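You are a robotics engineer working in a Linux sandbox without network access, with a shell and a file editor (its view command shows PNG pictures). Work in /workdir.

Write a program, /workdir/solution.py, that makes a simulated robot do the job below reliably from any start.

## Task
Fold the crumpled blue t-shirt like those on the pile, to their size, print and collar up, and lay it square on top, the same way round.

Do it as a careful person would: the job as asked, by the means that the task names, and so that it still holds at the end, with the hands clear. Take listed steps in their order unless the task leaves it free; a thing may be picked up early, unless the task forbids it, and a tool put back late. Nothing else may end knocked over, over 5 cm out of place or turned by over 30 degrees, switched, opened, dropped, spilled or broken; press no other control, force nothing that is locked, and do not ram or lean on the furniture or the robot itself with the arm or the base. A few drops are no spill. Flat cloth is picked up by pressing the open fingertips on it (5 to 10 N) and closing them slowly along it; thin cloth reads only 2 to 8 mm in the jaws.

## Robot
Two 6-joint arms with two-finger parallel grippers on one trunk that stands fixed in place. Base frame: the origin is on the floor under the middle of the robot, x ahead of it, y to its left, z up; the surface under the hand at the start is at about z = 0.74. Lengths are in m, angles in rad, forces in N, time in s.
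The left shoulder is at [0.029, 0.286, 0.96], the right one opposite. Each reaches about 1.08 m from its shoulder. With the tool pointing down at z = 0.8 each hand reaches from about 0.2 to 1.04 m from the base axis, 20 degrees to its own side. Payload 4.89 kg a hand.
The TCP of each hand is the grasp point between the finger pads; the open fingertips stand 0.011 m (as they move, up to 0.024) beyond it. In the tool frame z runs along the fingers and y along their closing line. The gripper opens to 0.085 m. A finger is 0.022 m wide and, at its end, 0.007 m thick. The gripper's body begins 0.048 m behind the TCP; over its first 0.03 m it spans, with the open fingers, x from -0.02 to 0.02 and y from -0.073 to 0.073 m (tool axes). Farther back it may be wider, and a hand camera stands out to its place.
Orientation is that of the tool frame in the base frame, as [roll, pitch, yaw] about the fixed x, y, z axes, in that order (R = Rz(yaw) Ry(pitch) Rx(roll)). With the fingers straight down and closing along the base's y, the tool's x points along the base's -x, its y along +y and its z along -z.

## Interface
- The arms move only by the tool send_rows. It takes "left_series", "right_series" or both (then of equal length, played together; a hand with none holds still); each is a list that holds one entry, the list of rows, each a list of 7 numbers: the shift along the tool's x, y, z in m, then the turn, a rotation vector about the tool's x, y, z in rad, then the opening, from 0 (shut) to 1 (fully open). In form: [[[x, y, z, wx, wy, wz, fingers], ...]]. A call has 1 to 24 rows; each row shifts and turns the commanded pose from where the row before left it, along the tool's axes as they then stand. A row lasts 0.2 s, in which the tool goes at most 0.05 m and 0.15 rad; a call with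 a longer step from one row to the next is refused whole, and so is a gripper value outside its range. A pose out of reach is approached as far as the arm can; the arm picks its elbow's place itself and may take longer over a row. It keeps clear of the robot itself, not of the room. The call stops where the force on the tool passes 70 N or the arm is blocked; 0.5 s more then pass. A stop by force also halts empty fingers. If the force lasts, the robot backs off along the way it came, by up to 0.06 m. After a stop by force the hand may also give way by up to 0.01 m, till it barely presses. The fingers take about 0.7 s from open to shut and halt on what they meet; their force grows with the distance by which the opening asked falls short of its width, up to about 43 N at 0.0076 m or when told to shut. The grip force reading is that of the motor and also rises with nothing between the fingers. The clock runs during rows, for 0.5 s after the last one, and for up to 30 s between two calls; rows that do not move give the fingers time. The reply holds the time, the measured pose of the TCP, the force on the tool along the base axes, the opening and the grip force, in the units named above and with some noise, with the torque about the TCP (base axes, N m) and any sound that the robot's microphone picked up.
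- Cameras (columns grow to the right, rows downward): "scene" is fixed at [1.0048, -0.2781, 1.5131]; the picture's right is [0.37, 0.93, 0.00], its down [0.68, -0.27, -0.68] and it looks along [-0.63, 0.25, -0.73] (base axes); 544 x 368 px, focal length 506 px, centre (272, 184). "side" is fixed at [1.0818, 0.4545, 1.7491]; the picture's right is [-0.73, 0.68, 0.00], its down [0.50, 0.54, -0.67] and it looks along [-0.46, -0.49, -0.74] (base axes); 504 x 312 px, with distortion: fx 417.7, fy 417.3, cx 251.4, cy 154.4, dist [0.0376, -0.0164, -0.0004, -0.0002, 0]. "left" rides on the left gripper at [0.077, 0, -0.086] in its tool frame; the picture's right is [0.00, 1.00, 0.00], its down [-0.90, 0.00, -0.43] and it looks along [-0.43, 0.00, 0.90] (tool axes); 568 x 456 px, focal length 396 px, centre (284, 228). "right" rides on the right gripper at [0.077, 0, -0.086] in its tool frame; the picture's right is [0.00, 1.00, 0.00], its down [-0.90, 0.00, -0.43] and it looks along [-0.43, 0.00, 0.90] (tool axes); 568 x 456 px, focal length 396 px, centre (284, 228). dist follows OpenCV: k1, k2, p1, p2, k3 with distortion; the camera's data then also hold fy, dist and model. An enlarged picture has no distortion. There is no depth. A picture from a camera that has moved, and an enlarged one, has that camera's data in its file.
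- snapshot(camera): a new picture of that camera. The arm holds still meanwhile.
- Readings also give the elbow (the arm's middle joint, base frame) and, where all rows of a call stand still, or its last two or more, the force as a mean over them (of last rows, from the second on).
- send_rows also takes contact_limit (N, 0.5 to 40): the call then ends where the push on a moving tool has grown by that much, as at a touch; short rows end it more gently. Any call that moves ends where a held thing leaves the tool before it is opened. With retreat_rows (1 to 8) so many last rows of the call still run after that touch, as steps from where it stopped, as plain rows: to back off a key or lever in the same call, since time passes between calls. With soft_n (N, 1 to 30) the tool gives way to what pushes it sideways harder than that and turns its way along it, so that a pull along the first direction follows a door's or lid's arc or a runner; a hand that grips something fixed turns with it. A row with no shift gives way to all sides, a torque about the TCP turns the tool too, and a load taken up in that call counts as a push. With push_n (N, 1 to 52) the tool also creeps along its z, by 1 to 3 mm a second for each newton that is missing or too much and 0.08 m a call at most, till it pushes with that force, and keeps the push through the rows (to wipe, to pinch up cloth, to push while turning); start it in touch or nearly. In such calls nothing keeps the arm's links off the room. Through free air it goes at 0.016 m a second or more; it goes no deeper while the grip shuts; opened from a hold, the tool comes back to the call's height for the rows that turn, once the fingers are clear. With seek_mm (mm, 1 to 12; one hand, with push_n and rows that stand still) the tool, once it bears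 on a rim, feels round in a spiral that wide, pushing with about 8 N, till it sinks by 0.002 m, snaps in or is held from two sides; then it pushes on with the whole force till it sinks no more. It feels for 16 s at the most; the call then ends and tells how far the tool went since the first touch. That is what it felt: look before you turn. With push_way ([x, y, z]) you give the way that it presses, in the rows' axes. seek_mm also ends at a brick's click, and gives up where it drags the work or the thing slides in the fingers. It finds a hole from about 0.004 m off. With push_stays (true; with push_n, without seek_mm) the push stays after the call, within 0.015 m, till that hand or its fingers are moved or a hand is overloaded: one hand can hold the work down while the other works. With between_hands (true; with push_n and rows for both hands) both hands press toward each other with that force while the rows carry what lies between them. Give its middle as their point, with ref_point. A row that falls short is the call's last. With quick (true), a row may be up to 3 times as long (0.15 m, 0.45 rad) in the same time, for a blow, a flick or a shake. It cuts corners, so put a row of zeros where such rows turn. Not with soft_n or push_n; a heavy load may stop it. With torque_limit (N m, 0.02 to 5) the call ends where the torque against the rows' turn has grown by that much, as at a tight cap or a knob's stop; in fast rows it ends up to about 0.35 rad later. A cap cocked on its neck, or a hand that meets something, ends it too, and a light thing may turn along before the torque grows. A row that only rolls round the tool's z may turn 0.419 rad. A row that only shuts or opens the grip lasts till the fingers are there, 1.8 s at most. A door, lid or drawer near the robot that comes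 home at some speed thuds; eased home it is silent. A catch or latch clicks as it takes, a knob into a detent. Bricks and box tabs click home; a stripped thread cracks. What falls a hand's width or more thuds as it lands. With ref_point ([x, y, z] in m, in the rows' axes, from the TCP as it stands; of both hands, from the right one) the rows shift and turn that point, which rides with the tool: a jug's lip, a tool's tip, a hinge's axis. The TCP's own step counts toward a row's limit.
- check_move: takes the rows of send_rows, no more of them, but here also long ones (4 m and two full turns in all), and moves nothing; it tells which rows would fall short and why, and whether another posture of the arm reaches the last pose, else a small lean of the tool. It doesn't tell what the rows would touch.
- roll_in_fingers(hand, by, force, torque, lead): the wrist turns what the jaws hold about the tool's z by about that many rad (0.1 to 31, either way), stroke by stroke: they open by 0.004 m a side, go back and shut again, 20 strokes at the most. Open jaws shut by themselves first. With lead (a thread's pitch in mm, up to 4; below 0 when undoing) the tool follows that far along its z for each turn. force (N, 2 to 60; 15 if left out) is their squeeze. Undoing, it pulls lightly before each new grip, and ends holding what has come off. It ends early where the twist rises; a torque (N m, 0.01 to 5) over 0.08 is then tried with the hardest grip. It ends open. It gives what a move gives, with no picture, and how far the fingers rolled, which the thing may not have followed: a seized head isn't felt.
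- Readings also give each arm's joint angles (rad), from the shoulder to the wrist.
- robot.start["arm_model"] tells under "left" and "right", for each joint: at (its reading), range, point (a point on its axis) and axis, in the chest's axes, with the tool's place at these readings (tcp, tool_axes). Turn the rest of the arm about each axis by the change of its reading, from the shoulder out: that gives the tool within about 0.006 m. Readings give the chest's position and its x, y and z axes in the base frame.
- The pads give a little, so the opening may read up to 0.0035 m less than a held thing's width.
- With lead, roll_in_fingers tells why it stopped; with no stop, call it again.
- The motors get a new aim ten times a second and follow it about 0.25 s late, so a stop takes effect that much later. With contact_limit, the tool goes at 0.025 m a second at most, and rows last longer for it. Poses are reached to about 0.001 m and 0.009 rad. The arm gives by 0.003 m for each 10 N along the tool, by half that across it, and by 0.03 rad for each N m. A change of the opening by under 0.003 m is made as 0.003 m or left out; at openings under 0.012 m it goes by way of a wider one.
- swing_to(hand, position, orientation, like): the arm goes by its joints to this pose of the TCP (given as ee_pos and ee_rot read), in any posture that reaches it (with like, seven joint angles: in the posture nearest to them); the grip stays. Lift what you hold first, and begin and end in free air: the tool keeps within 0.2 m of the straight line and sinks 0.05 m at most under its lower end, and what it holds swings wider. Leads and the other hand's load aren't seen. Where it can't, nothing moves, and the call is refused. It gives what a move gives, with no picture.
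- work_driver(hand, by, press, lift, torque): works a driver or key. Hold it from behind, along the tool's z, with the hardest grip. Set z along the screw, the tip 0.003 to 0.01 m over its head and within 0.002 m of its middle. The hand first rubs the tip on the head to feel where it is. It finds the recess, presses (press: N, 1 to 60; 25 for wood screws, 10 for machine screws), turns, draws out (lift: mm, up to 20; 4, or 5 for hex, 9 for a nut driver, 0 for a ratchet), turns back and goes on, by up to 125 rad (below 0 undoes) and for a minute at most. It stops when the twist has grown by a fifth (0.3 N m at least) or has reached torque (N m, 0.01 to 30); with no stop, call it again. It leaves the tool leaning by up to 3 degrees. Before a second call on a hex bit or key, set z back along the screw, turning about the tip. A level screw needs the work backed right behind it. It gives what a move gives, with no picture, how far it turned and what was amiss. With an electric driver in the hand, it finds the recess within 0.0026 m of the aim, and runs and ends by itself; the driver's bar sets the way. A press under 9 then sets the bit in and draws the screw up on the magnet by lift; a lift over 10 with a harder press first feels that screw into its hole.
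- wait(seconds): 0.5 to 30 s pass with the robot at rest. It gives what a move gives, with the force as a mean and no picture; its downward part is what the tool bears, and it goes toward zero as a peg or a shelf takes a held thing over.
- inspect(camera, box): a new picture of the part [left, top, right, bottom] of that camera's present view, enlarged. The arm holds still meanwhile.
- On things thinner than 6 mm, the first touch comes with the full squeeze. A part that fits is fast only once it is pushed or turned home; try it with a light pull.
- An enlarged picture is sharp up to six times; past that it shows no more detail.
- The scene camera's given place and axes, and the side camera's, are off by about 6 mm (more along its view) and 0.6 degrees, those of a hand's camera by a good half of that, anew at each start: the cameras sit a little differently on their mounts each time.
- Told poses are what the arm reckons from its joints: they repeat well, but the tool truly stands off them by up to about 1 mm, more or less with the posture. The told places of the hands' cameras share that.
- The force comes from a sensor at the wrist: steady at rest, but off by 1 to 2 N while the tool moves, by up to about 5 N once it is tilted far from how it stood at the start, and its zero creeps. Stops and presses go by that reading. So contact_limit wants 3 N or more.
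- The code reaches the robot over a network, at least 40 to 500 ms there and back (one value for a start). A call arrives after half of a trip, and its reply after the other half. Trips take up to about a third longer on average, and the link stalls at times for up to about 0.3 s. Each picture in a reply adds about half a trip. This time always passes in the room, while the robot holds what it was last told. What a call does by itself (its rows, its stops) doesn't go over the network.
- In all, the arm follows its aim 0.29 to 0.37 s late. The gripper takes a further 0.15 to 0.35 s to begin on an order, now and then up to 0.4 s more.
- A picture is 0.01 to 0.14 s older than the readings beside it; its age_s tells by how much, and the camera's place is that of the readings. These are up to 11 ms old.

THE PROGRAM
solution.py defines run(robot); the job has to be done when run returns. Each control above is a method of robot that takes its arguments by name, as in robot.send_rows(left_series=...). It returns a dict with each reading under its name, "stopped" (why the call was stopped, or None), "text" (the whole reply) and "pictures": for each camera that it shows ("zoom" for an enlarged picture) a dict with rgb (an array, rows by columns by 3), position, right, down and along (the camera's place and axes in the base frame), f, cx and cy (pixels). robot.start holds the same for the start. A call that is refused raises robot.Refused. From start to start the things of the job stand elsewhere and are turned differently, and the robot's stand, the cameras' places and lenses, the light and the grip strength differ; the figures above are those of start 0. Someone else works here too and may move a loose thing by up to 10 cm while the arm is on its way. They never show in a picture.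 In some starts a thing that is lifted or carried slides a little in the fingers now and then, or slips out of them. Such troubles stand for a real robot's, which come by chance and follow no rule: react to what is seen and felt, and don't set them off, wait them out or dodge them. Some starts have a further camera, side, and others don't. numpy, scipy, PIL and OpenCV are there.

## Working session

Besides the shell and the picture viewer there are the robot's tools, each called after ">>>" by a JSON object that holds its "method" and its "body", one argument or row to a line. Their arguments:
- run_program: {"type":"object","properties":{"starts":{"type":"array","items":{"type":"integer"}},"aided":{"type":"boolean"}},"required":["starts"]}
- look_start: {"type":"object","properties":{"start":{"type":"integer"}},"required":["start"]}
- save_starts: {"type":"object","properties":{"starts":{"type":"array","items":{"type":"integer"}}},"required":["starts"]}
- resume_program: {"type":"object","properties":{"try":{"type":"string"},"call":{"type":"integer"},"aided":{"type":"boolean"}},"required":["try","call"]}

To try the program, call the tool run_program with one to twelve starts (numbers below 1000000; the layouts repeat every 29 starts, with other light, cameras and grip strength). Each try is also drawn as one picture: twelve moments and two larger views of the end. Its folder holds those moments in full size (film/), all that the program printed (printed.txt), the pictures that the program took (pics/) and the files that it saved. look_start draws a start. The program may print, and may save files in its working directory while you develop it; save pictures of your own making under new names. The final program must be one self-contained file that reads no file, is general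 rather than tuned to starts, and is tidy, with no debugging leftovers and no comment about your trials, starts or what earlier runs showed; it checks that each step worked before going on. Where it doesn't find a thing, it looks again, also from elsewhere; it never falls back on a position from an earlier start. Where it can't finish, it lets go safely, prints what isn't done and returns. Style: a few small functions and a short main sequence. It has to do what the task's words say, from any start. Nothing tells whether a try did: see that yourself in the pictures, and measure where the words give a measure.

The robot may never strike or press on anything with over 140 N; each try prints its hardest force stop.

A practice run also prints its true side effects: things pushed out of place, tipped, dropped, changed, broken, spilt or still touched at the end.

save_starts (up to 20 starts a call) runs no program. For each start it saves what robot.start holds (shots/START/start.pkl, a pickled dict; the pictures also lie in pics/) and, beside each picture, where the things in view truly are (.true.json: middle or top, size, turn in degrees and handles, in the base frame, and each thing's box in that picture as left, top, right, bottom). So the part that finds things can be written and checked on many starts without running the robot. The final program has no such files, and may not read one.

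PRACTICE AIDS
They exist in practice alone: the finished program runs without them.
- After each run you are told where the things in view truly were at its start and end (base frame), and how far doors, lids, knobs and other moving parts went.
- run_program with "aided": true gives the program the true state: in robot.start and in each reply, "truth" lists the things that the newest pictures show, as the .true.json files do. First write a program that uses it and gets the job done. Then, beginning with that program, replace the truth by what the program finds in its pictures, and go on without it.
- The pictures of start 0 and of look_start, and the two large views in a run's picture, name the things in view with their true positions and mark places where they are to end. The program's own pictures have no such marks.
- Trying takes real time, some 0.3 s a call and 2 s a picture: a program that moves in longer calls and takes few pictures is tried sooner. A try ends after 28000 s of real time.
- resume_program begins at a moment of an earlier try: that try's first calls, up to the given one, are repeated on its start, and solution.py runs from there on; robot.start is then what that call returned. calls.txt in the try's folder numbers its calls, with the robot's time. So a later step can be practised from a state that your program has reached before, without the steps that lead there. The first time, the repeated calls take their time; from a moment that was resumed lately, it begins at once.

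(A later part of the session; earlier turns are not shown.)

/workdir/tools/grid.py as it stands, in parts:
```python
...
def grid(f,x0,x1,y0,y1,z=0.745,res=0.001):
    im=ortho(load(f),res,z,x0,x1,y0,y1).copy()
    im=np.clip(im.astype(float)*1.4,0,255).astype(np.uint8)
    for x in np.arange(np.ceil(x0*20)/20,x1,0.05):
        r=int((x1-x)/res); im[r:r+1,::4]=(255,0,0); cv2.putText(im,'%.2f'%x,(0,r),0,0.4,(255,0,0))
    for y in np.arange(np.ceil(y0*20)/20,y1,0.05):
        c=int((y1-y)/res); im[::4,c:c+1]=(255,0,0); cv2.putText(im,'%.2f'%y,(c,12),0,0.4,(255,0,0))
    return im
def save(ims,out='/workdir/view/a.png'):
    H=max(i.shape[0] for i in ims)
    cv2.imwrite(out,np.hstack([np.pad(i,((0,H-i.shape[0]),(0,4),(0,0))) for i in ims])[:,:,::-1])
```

View /workdir/view/a.png

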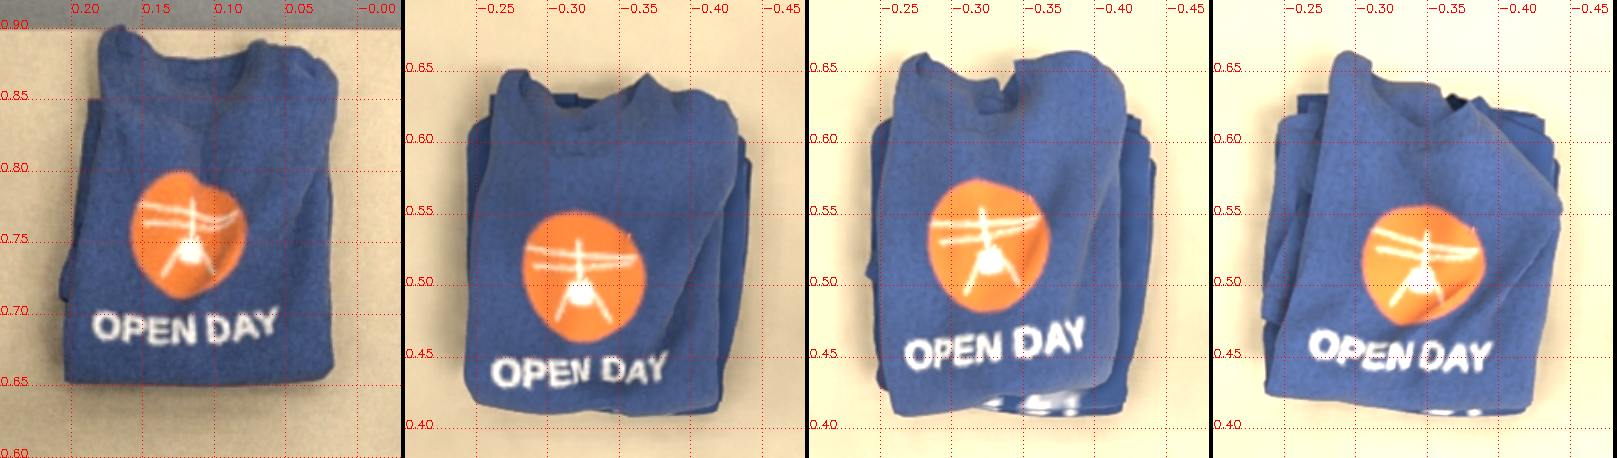

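```bash
cd /workdir; ls; ls tools runs; cat tools/lib1.py; cat tools/dev.py
```

```text
pics
runs
shots
solution.py
start0
tools
view
runs:
002_start1
004_start0
005_start1
005_start14
005_start17
005_start19
005_start2
005_start21
005_start22
005_start25
005_start27
005_start3
005_start6
005_start9
006_start0
006_start11
006_start12
006_start15
006_start20
006_start24
007_start0
007_start11
007_start13
007_start16
007_start18
007_start24
008_start16
009_start13
010_start16
011_start16
012_start16
013_start16
014_start16

tools:
cat.py
dev.py
grid.py
kin.py
lg.py
lib0.py
lib1.py
mont.py
ortho.py
import numpy as np, cv2
from scipy.spatial.transform import Rotation as Rot, Slerp
HANDS=('left','right'); TZ=0.74
def down(yaw=0.0, lean=(0,0)):
    """fingers down; yaw 0: camera on the robot's side; lean: horizontal vector (rad) toward which the fingertips swing"""
    return Rot.from_rotvec([lean[1],-lean[0],0])*Rot.from_euler('z',yaw)*Rot.from_matrix(np.diag([-1.,1,-1]))
def unit(v): v=np.asarray(v,float); return v/np.linalg.norm(v)
def at(xy,z): return np.array([xy[0],xy[1],z])
class Bot:
    def __init__(s,robot):
        s.r=robot; s.last=robot.start
        s.open={h:(robot.start[h+'_finger_gap']/0.085 if robot.start[h+'_grip_force']<5 else 0.0) for h in HANDS}
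        s.open={h:min(1,v) for h,v in s.open.items()}
    def pos(s,h): return np.array(s.last[h+'_ee_pos'])
    def rot(s,h): return Rot.from_euler('xyz',s.last[h+'_ee_rot'])
    def force(s,h): return np.array(s.last.get(h+'_mean force',s.last[h+'_contact_force']))
    def go(s,*ways,speed=0.24,**kw):
        """ways: dicts hand -> (pos, rot, opening), trailing items optional"""
        hands=[h for h in HANDS if any(h in w for w in ways)]
        cur={h:(s.pos(h),s.rot(h),s.open[h]) for h in hands}; rows={h:[] for h in hands}
        turn=0.42 if kw.get('quick') else 0.14
        for w in ways:
            goal={h:tuple(c if g is None else g for c,g in zip(cur[h],(*w.get(h,()),None,None,None))) for h in hands}
            n=max(max(np.linalg.norm(goal[h][0]-cur[h][0])/(w.get('speed',speed)*0.2),(cur[h][1].inv()*goal[h][1]).magnitude()/turn) for h in hands)
            n=max(int(np.ceil(n)),w.get('rows',1))
            for h in hands:
                (p0,R0,g0),(p1,R1,g1)=cur[h],goal[h]
                w_=(R0.inv()*R1).as_rotvec()/n
                for i in range(n):
                    Ri=R0*Rot.from_rotvec(w_*i)
                    rows[h].append([float(v) for v in (*Ri.inv().apply((np.array(p1)-p0)/n),*w_,g0+(g1-g0)*(i+1)/n)])
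            cur={h:(np.array(goal[h][0],float),*goal[h][1:]) for h in hands}
        for i in range(0,len(rows[hands[0]]),24):
            s.last=s.r.send_rows(**{h+'_series':[rows[h][i:i+24]] for h in hands},**kw)
            if s.last['stopped']: break
        for h in hands: s.open[h]=cur[h][2]
        return s.last
    def snap(s,c):
        return s.r.snapshot(camera=c)['pictures'][c]
def project(p,P):
    d=np.asarray(P)-p['position'];z=d@p['along']
    return np.stack([p['cx']+p['f']*(d@p['right'])/z,p['cy']+p['f']*(d@p['down'])/z],-1)
def unproject(p,uv,z=TZ):
    uv=np.asarray(uv,float)
    d=p['along']+(uv[...,:1]-p['cx'])/p['f']*p['right']+(uv[...,1:]-p['cy'])/p['f']*p['down']
    return (p['position']+d*(z-p['position'][2])/d[...,2:])[...,:2]
def blue(rgb):
    a=cv2.GaussianBlur(rgb.astype(np.float32),(0,0),0.8)
    return (a[...,2]-a[...,0])/(a[...,2]+a[...,0]+10)>0.17
def yaw_for(d):
    """yaw in (-pi/2,pi/2] at which the fingers close along d"""
    y=np.arctan2(d[1],d[0])-np.pi/2
    return (y+np.pi/2)%np.pi-np.pi/2
def pinch(b,picks,gap=0.045,top=0.008,push=7,rows=2,hover=0.08):
    """picks: hand -> (xy, yaw)"""
    b.go({h:(at(xy,TZ+0.024+hover),down(y),gap/0.085) for h,(xy,y) in picks.items()},
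         {h:(at(xy,TZ+0.024+top),) for h,(xy,y) in picks.items()})
    b.go({**{h:() for h in picks},'rows':3},{**{h:(None,None,0.0) for h in picks},'rows':rows},push_n=push)
import time as _time, pickle as _pickle
class Spy:
    """development wrapper: logs every call (and the truth when aided) to log.txt"""
    def __init__(s, robot):
        s._r=robot; s.start=robot.start; s.Refused=robot.Refused; s.f=open('log.txt','a'); s.n=0; s.truth=None; s.t0=_time.time()
        s._truth(robot.start)
    def _truth(s,r):
        for th in r.get('truth') or []:
            if th['name']=='blue t-shirt':
                s.truth=th; s.log('      truth own',th['own_corners'],'neck',th['neck'],'open',th['lies_open'],'top',th['top_z'],{k:v for k,v in th.items() if k not in('name','centre','corners','top_z','own_corners','lies_open','neck','box')})
    def log(s,*a): print(*a,file=s.f,flush=True)
    def __getattr__(s,name):
        fn=getattr(s._r,name)
        def call(**kw):
            t=_time.time(); r=fn(**kw); s.n+=1
            opt={k:v for k,v in kw.items() if not k.endswith('series')}
            hs=[h for h in('left','right') if h+'_series' in kw or kw.get('hand')==h]
            txt=' | '.join(f"{h[0].upper()} {r[h+'_ee_pos']} F{r[h+'_contact_force']} gap {r[h+'_finger_gap']} {r[h+'_grip_force']}" for h in hs if h+'_ee_pos' in r)
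            n=[len(kw[h+'_series'][0]) for h in hs if h+'_series' in kw]
            s.log(f"#{s.n} t={r.get('t')} real={_time.time()-t:.0f}/{_time.time()-s.t0:.0f} {name} {n[:1] or ''} {opt or ''} {'STOP:'+str(r['stopped']) if r.get('stopped') else ''} {txt}")
            extra=[l for l in r.get('text','').split('\n') if l and not l.startswith(('t:','left_','right_','chest','left joints','right joints'))]
            if extra: s.log('      note',' / '.join(extra)[:400])
            s._truth(r)
            return r
        return call
```

```bash
cd /workdir; cat tools/lg.py tools/cat.py tools/ortho.py tools/grid.py tools/kin.py; sed -n '/^def pinch2/,$p' solution.py
```

```text
import sys,re
L=open(sys.argv[1]+'/log.txt').read().split('\n')
tr='-t' in sys.argv
lo=int(sys.argv[2]) if len(sys.argv)>2 and sys.argv[2].isdigit() else 0
hi=int(sys.argv[3]) if len(sys.argv)>3 and sys.argv[3].isdigit() else 9999
skip=False;n=0
for l in L:
    if l.startswith('#'):
        n=int(l[1:].split()[0]); skip='snapshot' in l or 'check_move' in l or 'inspect' in l
    elif not l.startswith('      '): skip=False
    if skip or not lo<=n<=hi: continue
    if 'truth own' in l and not tr: continue
    l=re.sub(r'(\d\.\d{3})\d',r'\1',l).replace(', ',',').replace('send_rows','').replace('      ',' ').replace('  ',' ')
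    print(l[:300])
import sys,numpy as np,cv2
out=sys.argv[1];cols=int(sys.argv[2]);W=int(sys.argv[3]);fs=sys.argv[4:]
ims=[]
for f in fs:
    im=cv2.imread(f)
    H=int(W*0.8)
    s=min(W/im.shape[1],H/im.shape[0]);im=cv2.resize(im,None,fx=s,fy=s,interpolation=cv2.INTER_AREA if s<1 else cv2.INTER_CUBIC)
    c=np.zeros((H,W,3),np.uint8);c[:im.shape[0],:im.shape[1]]=im[:H,:W]
    cv2.putText(c,'/'.join(f.replace('pics/','').split('/')[-2:])[:-4],(3,14),0,0.45,(0,0,255),1);ims.append(c)
while len(ims)%cols: ims.append(np.zeros_like(ims[0]))
cv2.imwrite(out,np.vstack([np.hstack(ims[i:i+cols]) for i in range(0,len(ims),cols)]))
import numpy as np,cv2,json
def load(f):
    d=json.load(open(f[:-4]+'.json'));d={k:(np.array(v) if isinstance(v,list) else v) for k,v in d.items()}
    d['rgb']=cv2.imread(f)[:,:,::-1].copy();return d
def project(p,P):
    d=np.asarray(P)-p['position'];z=d@p['along']
    return np.stack([p['cx']+p['f']*(d@p['right'])/z,p['cy']+p['f']*(d@p['down'])/z],-1)
def ortho(p,res=0.004,z=0.74,x0=0.1,x1=1.5,y0=-1.1,y1=1.1):
    xs=np.arange(x1,x0,-res);ys=np.arange(y1,y0,-res)
    X,Y=np.meshgrid(xs,ys,indexing='ij')
    uv=project(p,np.stack([X,Y,np.full_like(X,z)],-1)).astype(np.float32)
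    return cv2.remap(p['rgb'],uv[...,0],uv[...,1],cv2.INTER_LINEAR)
import sys;sys.path.insert(0,'/workdir/tools')
from ortho import *
def grid(f,x0,x1,y0,y1,z=0.745,res=0.001):
    im=ortho(load(f),res,z,x0,x1,y0,y1).copy()
    im=np.clip(im.astype(float)*1.4,0,255).astype(np.uint8)
    for x in np.arange(np.ceil(x0*20)/20,x1,0.05):
        r=int((x1-x)/res); im[r:r+1,::4]=(255,0,0); cv2.putText(im,'%.2f'%x,(0,r),0,0.4,(255,0,0))
    for y in np.arange(np.ceil(y0*20)/20,y1,0.05):
        c=int((y1-y)/res); im[::4,c:c+1]=(255,0,0); cv2.putText(im,'%.2f'%y,(c,12),0,0.4,(255,0,0))
    return im
def save(ims,out='/workdir/view/a.png'):
    H=max(i.shape[0] for i in ims)
    cv2.imwrite(out,np.hstack([np.pad(i,((0,H-i.shape[0]),(0,4),(0,0))) for i in ims])[:,:,::-1])
import numpy as np,pickle
from scipy.spatial.transform import Rotation as Rot
from scipy.optimize import least_squares
D=pickle.load(open('/workdir/shots/0/start.pkl','rb'))
M=D['arm_model'];CH=np.array([0,0,0.96])
def fk(h,q,pts=False):
    m=M[h];R=np.eye(3);t=np.zeros(3);P=[]
    for i in range(7):
        a=np.array(m['axis'][i]);p=np.array(m['point'][i])
        P.append(R@p+t+CH)
        if not a.any(): continue
        Ri=Rot.from_rotvec(a*(q[i]-m['at'][i])).as_matrix()
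        t=t+R@(p-Ri@p);R=R@Ri
    out=R@np.array(m['tcp'])+t+CH,R@np.array(m['tool_axes']).T
    return (*out,np.array(P)) if pts else out
def ik(h,p,R,q0=None):
    m=M[h];q0=np.array(m['at'] if q0 is None else q0);idx=[0,1,3,4,5,6];rg=np.array(m['range'])[idx]
    def full(x): q=q0.copy();q[idx]=x;return q
    def f(x):
        pp,RR=fk(h,full(x));return np.r_[pp-p,0.3*Rot.from_matrix(RR.T@R).as_rotvec()]
    r=least_squares(f,np.clip(q0[idx],rg[:,0]+1e-3,rg[:,1]-1e-3),bounds=(rg[:,0],rg[:,1]),max_nfev=60)
    return full(r.x),np.linalg.norm(r.fun)
if __name__=='__main__':
    import sys;sys.path.insert(0,'/workdir/tools')
    from lib0 import down
    for z,tilt in [(0.75,0),(0.75,-0.5),(1.1,0),(1.3,0),(1.4,0),(1.4,-0.6),(1.55,-1.0),(1.55,-1.57)]:
        out=[]
        for x in np.arange(0.3,1.25,0.05):
            q,e=ik('left',np.array([x,0.42,z]),down(0,tilt).as_matrix())
            if e<1e-3: out.append(round(x,2))
        print(z,tilt,out[0] if out else None,out[-1] if out else None)
def pinch2(b,picks,gap=0.04,top=0.008,push=7):
    b.go({h:(at(xy,TZ+0.024+0.06),R,gap/0.085) for h,(xy,R) in picks.items()},
         {h:(at(xy,TZ+0.024+top),) for h,(xy,R) in picks.items()})
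    b.go({**{h:() for h in picks},'rows':3},{**{h:(None,None,0.0) for h in picks},'rows':1},push_n=push)
def arc(b,moves,zend,n=8,k=0.85):
    ways=[]
    for i in range(1,n+1):
        a=np.pi*i/n; w={}
        for h,(p,q) in moves.items():
            p,q=np.array(p),np.array(q); r=np.linalg.norm(q-p)/2
            w[h]=(at((p+q)/2+(p-q)/2*np.cos(a),TZ+0.024+zend*i/n+k*r*np.sin(a)),)
        ways.append(w)
    b.go(*ways,speed=0.15)
def let_go(b,gap=0.03,hands=HANDS):
    b.go({h:(None,None,gap/0.085) for h in hands})
    b.go({h:(b.pos(h)+[0,0,0.1],) for h in hands})
def view(b):
    b.go({'left':([0.58,0.14,1.2],down(0,(-0.25,0)),1),'right':([0.45,-0.3,1.05],down())})
    b.snap('left')
def run(robot):
    robot=Spy(robot)
    b=Bot(robot)
    a=0.95;gap=0.06
    def pose(xy,h,u,g,a=a):
        R=down(np.arctan2(u[1],u[0])-np.pi/2,a*np.array(u))
        z=np.array([*(np.sin(a)*np.array(u)),-np.cos(a)]); yd=np.array([*(-np.cos(a)*np.array(u)),-np.sin(a)])
        return at(xy,TZ+h)-z*0.023-yd*(g/2+0.007),R
    u=np.array([0,1.]); p=np.array([0.77,0.015])
    b.go({'left':([0.45,0.4,1.1],down()),'right':(*pose(p-0.025*u,0.08,u,gap),gap/0.085)},{'right':pose(p-0.025*u,0.006,u,gap)})
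    b.go({'right':pose(p-0.025*u,-0.006,u,gap)},contact_limit=3)
    b.snap('right')
    b.go({'right':(b.pos('right')+[0,0.06,0.0005],)},speed=0.06)
    b.snap('right')
    b.go({'right':(None,None,0)})
    b.snap('right')
    p=p+0.035*u; rear=p+0.12*u
    H=0.075
    b.go({'right':pose(p-0.02*u,0.05,u,0.008)},speed=0.1)
    p=p-0.02*u
    for goal,h in (((0.52,-0.11),0.05),((0.53,-0.19),H+0.02),((0.53,-0.27),H+0.02),((0.53,-0.35),H),((0.53,-0.41),0.052)):
        ways=[];n=int(np.linalg.norm(goal-p)/0.024)+1;p0=p
        for i in range(1,n+1):
            p=p0+(goal-p0)*i/n; un=unit(rear-p); rear=p+0.12*un; u=un
            ways.append({'right':pose(p,h,u,0.008)})
        b.go(*ways)
        b.snap('right');b.snap('scene')
    b.go({'right':(None,None,0.3)})
    b.go({'right':(b.pos('right')+[0,-0.06,0.0],)},{'right':(b.pos('right')+[0,-0.07,0.1],)},speed=0.1)
    b.go({'right':([0.52,-0.34,1.15],down(0,(-0.25,0)),1)})
    b.snap('right');cams(b)
```

View /workdir/start0/pics/000_scene.png

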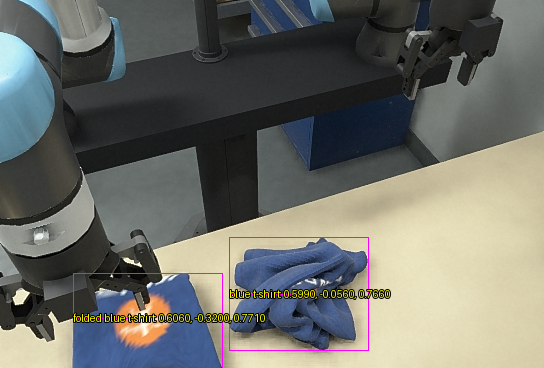

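```bash
cd /workdir; ls runs/008_start16 runs/008_start16/pics runs/010_start16/pics runs/011_start16/pics runs/012_start16 runs/012_start16/pics; cat shots/0/pics/000_scene.true.json; python tools/lg.py runs/008_start16 -t | cut -c1-260 | head -120
```

```text
runs/008_start16:
calls.txt
film
film.png
log.txt
pics
printed.txt
solution.py

runs/008_start16/pics:
042_side.json
042_side.png
044_left.json
044_left.png
048_left.json
048_left.png
049_right.json
049_right.png
054_scene.json
054_scene.png
055_side.json
055_side.png
060_left.json
060_left.png
061_right.json
061_right.png
062_scene.json
062_scene.png
063_side.json
063_side.png

runs/010_start16/pics:
066_side.json
066_side.png
071_left.json
071_left.png
072_right.json
072_right.png
075_left.json
075_left.png
076_right.json
076_right.png
080_left.json
080_left.png
087_left.json
087_left.png
088_right.json
088_right.png
093_left.json
093_left.png

runs/011_start16/pics:
095_left.json
095_left.png
100_left.json
100_left.png
101_right.json
101_right.png
104_left.json
104_left.png
105_right.json
105_right.png
110_left.json
110_left.png
114_left.json
114_left.png
115_right.json
115_right.png
118_scene.json
118_scene.png
119_side.json
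119_side.png
121_scene.json
121_scene.png
122_side.json
122_side.png
124_scene.json
124_scene.png
125_side.json
125_side.png
129_right.json
129_right.png
130_scene.json
130_scene.png
131_side.json
131_side.png

runs/012_start16:
calls.txt
film
film.png
log.txt
pics
printed.txt
solution.py

runs/012_start16/pics:
111_left.json
111_left.png
117_right.json
117_right.png
119_scene.json
119_scene.png
120_side.json
120_side.png
122_scene.json
122_scene.png
123_side.json
123_side.png
125_scene.json
125_scene.png
126_side.json
126_side.png
130_right.json
130_right.png
131_scene.json
131_scene.png
132_side.json
132_side.png
{"time_s": 0.0, "things": [{"name": "blue t-shirt", "centre": [0.599, -0.056, 0.766], "corners": [[0.708, -0.008, 0.743], [0.567, 0.09, 0.748], [0.479, -0.105, 0.745], [0.622, -0.188, 0.769]], "top_z": 0.82, "own_corners": [[0.547, -0.086, 0.746], [0.567, -0.036, 0.742], [0.613, -0.088, 0.741], [0.579, 0.088, 0.747]], "lies_open": 0.2, "neck": [0.634, -0.013, 0.742], "box": [229, 237, 368, 350]}, {"name": "folded blue t-shirt", "centre": [0.606, -0.32, 0.771], "size": [0.215, 0.244, 0.021], "yaw": -93.0, "tilt": 0, "foot_top_z": [0.761, 0.781], "box": [73, 273, 222, 368]}, {"name": "folded blue t-shirt", "centre": [0.603, -0.331, 0.75], "size": [0.215, 0.244, 0.021], "yaw": -96.0, "tilt": 0, "foot_top_z": [0.738, 0.762]}]} truth own [[0.662,0.206,0.742],[0.624,-0.117,0.743],[0.349,-0.124,0.755],[0.334,0.367,0.748]] neck [0.43,0.112,0.746] open 0.69 top 0.768 {}
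#1 t=65.5 real=1/1 wait {'seconds': 0.5} 
 truth own [[0.662,0.206,0.742],[0.624,-0.117,0.743],[0.349,-0.124,0.755],[0.334,0.367,0.748]] neck [0.43,0.112,0.746] open 0.69 top 0.768 {}
#3 t=68.8 real=3/4 [13]  L [0.644,0.196,0.772] F[1.1,-1.0,0.4] gap 0.045 0.0 | R [0.608,-0.097,0.772] F[-0.3,-0.2,0.4] gap 0.045 0.0
 truth own [[0.662,0.206,0.741],[0.624,-0.118,0.742],[0.349,-0.124,0.755],[0.334,0.367,0.748]] neck [0.43,0.112,0.746] open 0.69 top 0.768 {}
#4 t=72.3 real=17/21 [5] {'push_n': 7} L [0.644,0.195,0.766] F[-1.0,0.0,7.0] gap 0.004 25.7 | R [0.609,-0.097,0.766] F[-1.2,-0.8,6.9] gap 0.004 25.3
 truth own [[0.647,0.207,0.743],[0.608,-0.111,0.749],[0.362,-0.129,0.754],[0.351,0.362,0.748]] neck [0.446,0.107,0.746] open 0.65 top 0.768 {}
#7 t=76.6 real=24/47 [13]  L [0.394,0.252,1.277] F[0.6,-0.3,-0.1] gap 0.004 26.1 | R [0.396,-0.026,1.278] F[0.0,-0.1,-1.5] gap 0.004 25.8
 truth own [[0.399,0.265,1.253],[0.402,-0.039,1.261],[0.429,-0.08,0.898],[0.429,0.257,0.896]] neck [0.426,0.135,0.823] open 0.15 top 1.277 {}
#8 t=78.7 real=9/56 [3]  L [0.393,0.261,1.279] F[0.9,-0.6,-0.2] gap 0.004 26.2 | R [0.394,-0.035,1.279] F[-0.5,0.3,-0.8] gap 0.004 26.0
 truth own [[0.398,0.273,1.256],[0.4,-0.047,1.262],[0.406,-0.088,0.899],[0.42,0.271,0.897]] neck [0.406,0.136,0.827] open 0.14 top 1.279 {}
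#9 t=80.0 real=5/61 [3]  L [0.393,0.267,1.280] F[0.3,-1.3,0.3] gap 0.004 26.1 | R [0.393,-0.043,1.280] F[0.2,1.3,-0.6] gap 0.004 25.9
 truth own [[0.398,0.28,1.257],[0.399,-0.055,1.263],[0.414,-0.086,0.899],[0.429,0.267,0.899]] neck [0.403,0.136,0.83] open 0.12 top 1.28 {}
#12 t=84.4 real=22/85 [18]  L [0.814,0.262,0.780] F[0.4,0.6,-0.7] gap 0.004 25.8 | R [0.812,-0.033,0.779] F[-0.3,0.3,-0.3] gap 0.004 25.3
 truth own [[0.821,0.274,0.758],[0.819,-0.047,0.764],[0.478,-0.135,0.748],[0.516,0.255,0.741]] neck [0.4,0.129,0.742] open 0.87 top 0.781 {}
#13 t=85.8 real=5/90 [1]  L [0.815,0.262,0.781] F[0.2,-0.1,-0.2] gap 0.042 0.1 | R [0.812,-0.033,0.779] F[-0.5,-0.4,-1.0] gap 0.042 0.0
 truth own [[0.841,0.276,0.742],[0.838,-0.048,0.765],[0.478,-0.135,0.748],[0.516,0.255,0.741]] neck [0.4,0.129,0.742] open 0.9 top 0.776 {}
#14 t=90.1 real=6/96 [18]  L [0.578,0.114,1.318] F[0.1,-0.4,-1.2] gap 0.085 0.0 | R [0.394,-0.334,1.301] F[-0.1,0.2,0.0] gap 0.085 0.0
 note left hand out of reach,approached as far as the arm can: row 18 (row 18: joint 3 at its end (1 is at the shoulder); short by 0.013 m and 0.035 rad)
 truth own [[0.841,0.276,0.742],[0.851,-0.058,0.746],[0.478,-0.135,0.748],[0.516,0.255,0.741]] neck [0.4,0.129,0.742] open 0.9 top 0.767 {}
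```

```bash
cd /workdir; python tools/cat.py view/a.png 3 560 runs/008_start16/pics/044_left.png runs/008_start16/pics/060_left.png runs/010_start16/pics/080_left.png runs/010_start16/pics/093_left.png runs/011_start16/pics/110_left.png runs/012_start16/pics/130_right.png; cat runs/007_start16/solution.py | sed -n '/^class Spy/,$p' | sed -n '25,200p'
```

```text
def cams(b):
    b.snap('scene'); b.snap('side')
def stretch(b,half,c,z,top):
    for half in np.arange(half,top,0.012):
        b.go({'left':([c[0],c[1]+half,z],),'right':([c[0],c[1]-half,z],)},{'left':(),'right':(),'rows':2})
        if b.force('right')[1]-b.force('left')[1]>3: break
    return half
def run(robot):
    robot=Spy(robot); b=Bot(robot)
    pile=[t for t in robot.start['truth'] if 'size' in t][0]
    th=robot.truth; c=np.array(th['centre'][:2]); tip=np.array(th['own_corners'][3][:2])
    m=pile['centre'][1]+0.46; x0=min(c[0]-0.17,0.43)
    v=int(round(b.pos('left')[0]*1e4))%2
    robot.log('variant',v,m,x0)
    out=unit(tip-c); perp=lambda d:np.array([-d[1],d[0]])
    b.go({'right':([0.55,-0.45,1.1],down())})
    pinch(b,{'left':(tip-out*0.015,yaw_for(perp(out)))})
    x=0.6
    b.go({'left':(at(b.pos('left'),0.95),)},{'left':([x,m-0.2,1.38],down(0,(0.5,-0.3)))},{'left':(),'rows':2})
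    b.go({'left':([x,m-0.2,1.32],)},{'left':([x,m+0.15,1.10],down()),'right':([x-0.05,m-0.22,1.1],down(0,(-0.3,0)))})
    p=b.snap('right')
    own=np.array(robot.truth['own_corners']); far=own[1][:2]
    out=unit(far-b.pos('left')[:2])
    pinch(b,{'right':(far-out*0.018,yaw_for(perp(out)))})
    b.snap('right')
    xs=x0+0.33
    b.go({'right':(at(b.pos('right'),0.85),)},{'left':([xs,m+0.26,1.12],down()),'right':([xs,m-0.26,1.12],down())})
    half=stretch(b,0.27,(xs,m),1.12,0.33)-0.012
    cams(b)
    two=lambda x,z,g=None,dh=0:{'left':([x,m+half+dh,z],None,g),'right':([x,m-half-dh,z],None,g)}
    b.go(two(xs,1.06),two(x0+0.1,0.82),two(x0+0.05,0.785,None,-0.01))
    b.go({'right':(None,None,0.6)})
    b.go({'right':(at(b.pos('right'),0.9),None,1)},{'right':([x0+0.15,m-0.12,1.25],down(0,(-0.1,0)))})
    b.snap('right');cams(b)
    own=np.array(robot.truth['own_corners']); far=own[2][:2]
    out=unit(far-np.array(robot.truth['centre'][:2]))
    pinch(b,{'right':(far-out*0.018,yaw_for(perp(out)))})
    b.snap('right')
    xs=x0+0.1 if v else x0+0.42
    b.go({'right':(at(b.pos('right'),0.9),),'left':(at(b.pos('left'),0.9),)},{'left':([xs,m+0.22,1.22],down(0,(0.3,0))),'right':([xs,m-0.22,1.22],down(0,(0.3,0.2)))})
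    half=stretch(b,0.24,(xs,m),1.22,0.3)-0.012
    cams(b)
    if v: b.go(two(x0-0.02,1.1),two(x0+0.3,0.85),{'left':([x0+0.44,m+half,0.78],down()),'right':([x0+0.44,m-half,0.78],down())})
    else: b.go(two(xs,1.15),two(x0+0.15,0.85),{'left':([x0+0.05,m+half,0.78],down()),'right':([x0+0.05,m-half,0.78],down())})
    b.go({'right':(None,None,0.6),'left':(None,None,0.6)})
    b.go({'right':(at(b.pos('right'),0.9),None,1),'left':(at(b.pos('left'),0.9),None,1)},{'left':([x0+0.2,m+0.05,1.3],down(0,(-0.2,0))),'right':([x0+0.1,m-0.35,1.3],down())})
    b.snap('left');b.snap('right');cams(b)
```

View /workdir/view/a.png

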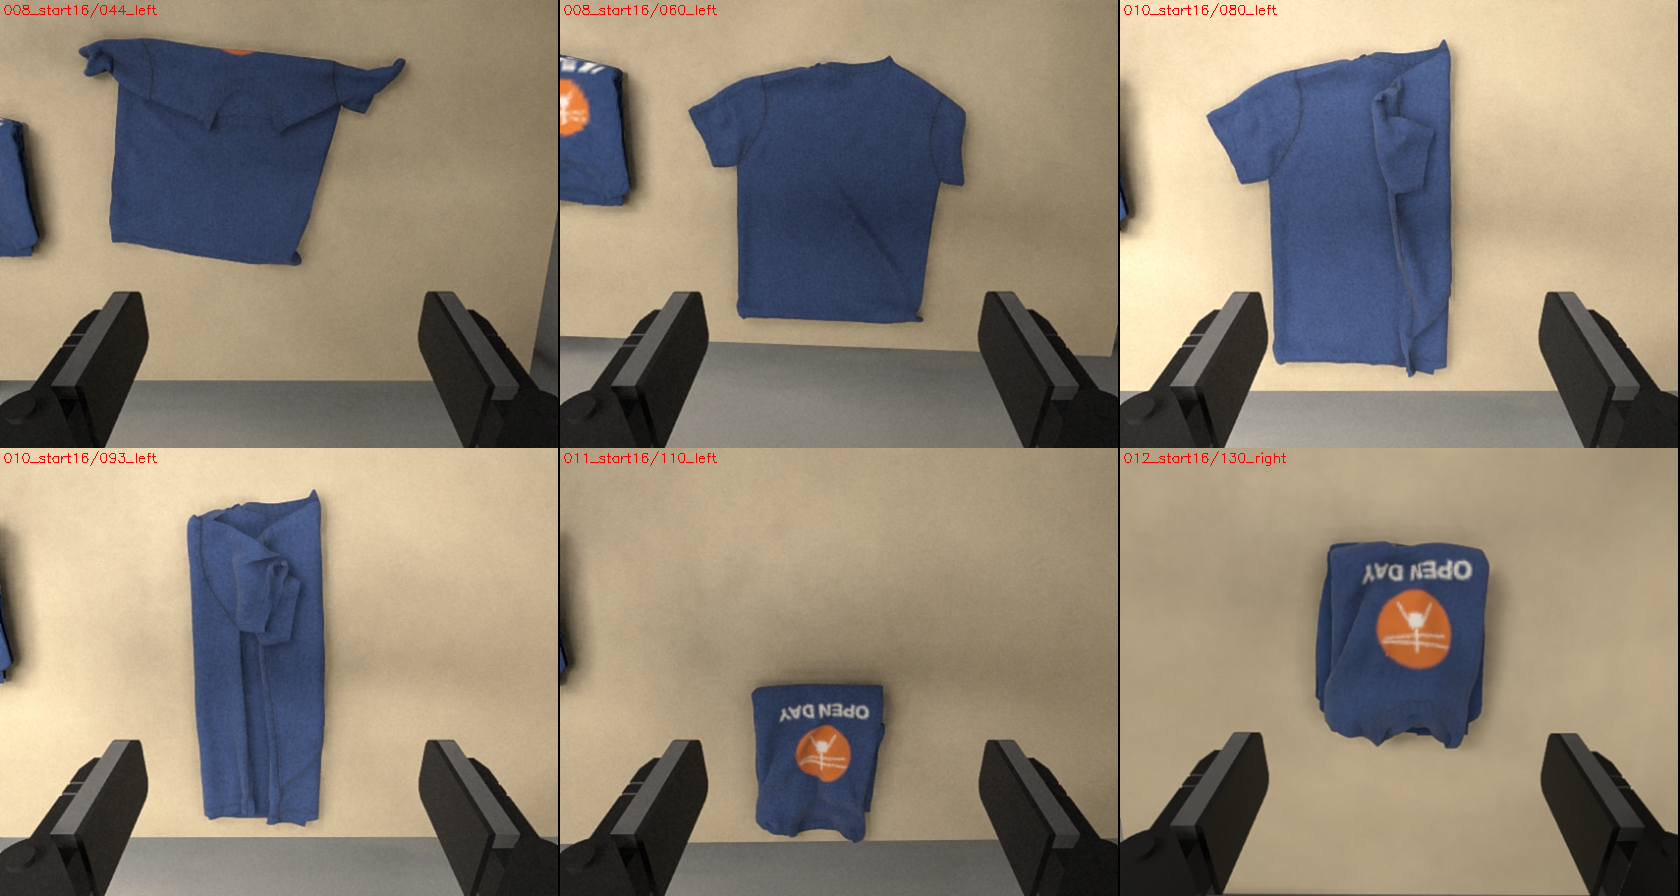

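```bash
cd /workdir; ls runs/005_start1/pics; python - <<'E'
import sys;sys.path.insert(0,'tools')
from grid import *
ims=[grid('runs/012_start16/pics/117_right.png',0.35,0.75,-0.55,-0.15,0.78,0.0007),grid('runs/012_start16/pics/130_right.png',0.35,0.75,-0.55,-0.15,0.79,0.0007),grid('runs/011_start16/pics/110_left.png',0.58,0.98,-0.1,0.3,0.755,0.0007)]
save(ims)
E
python tools/cat.py view/b.png 3 560 runs/011_start16/pics/129_right.png runs/013_start16/pics/*right.png runs/014_start16/pics/*right.png; cat runs/012_start16/printed.txt | tail -20
```

```text
000_left.json
000_left.png
000_right.json
000_right.png
000_scene.json
000_scene.png
000_side.json
000_side.png
002_left.json
002_left.png
003_right.json
003_right.png
005_left.json
005_left.png
006_right.json
006_right.png
009_left.json
009_left.png
010_right.json
010_right.png
```

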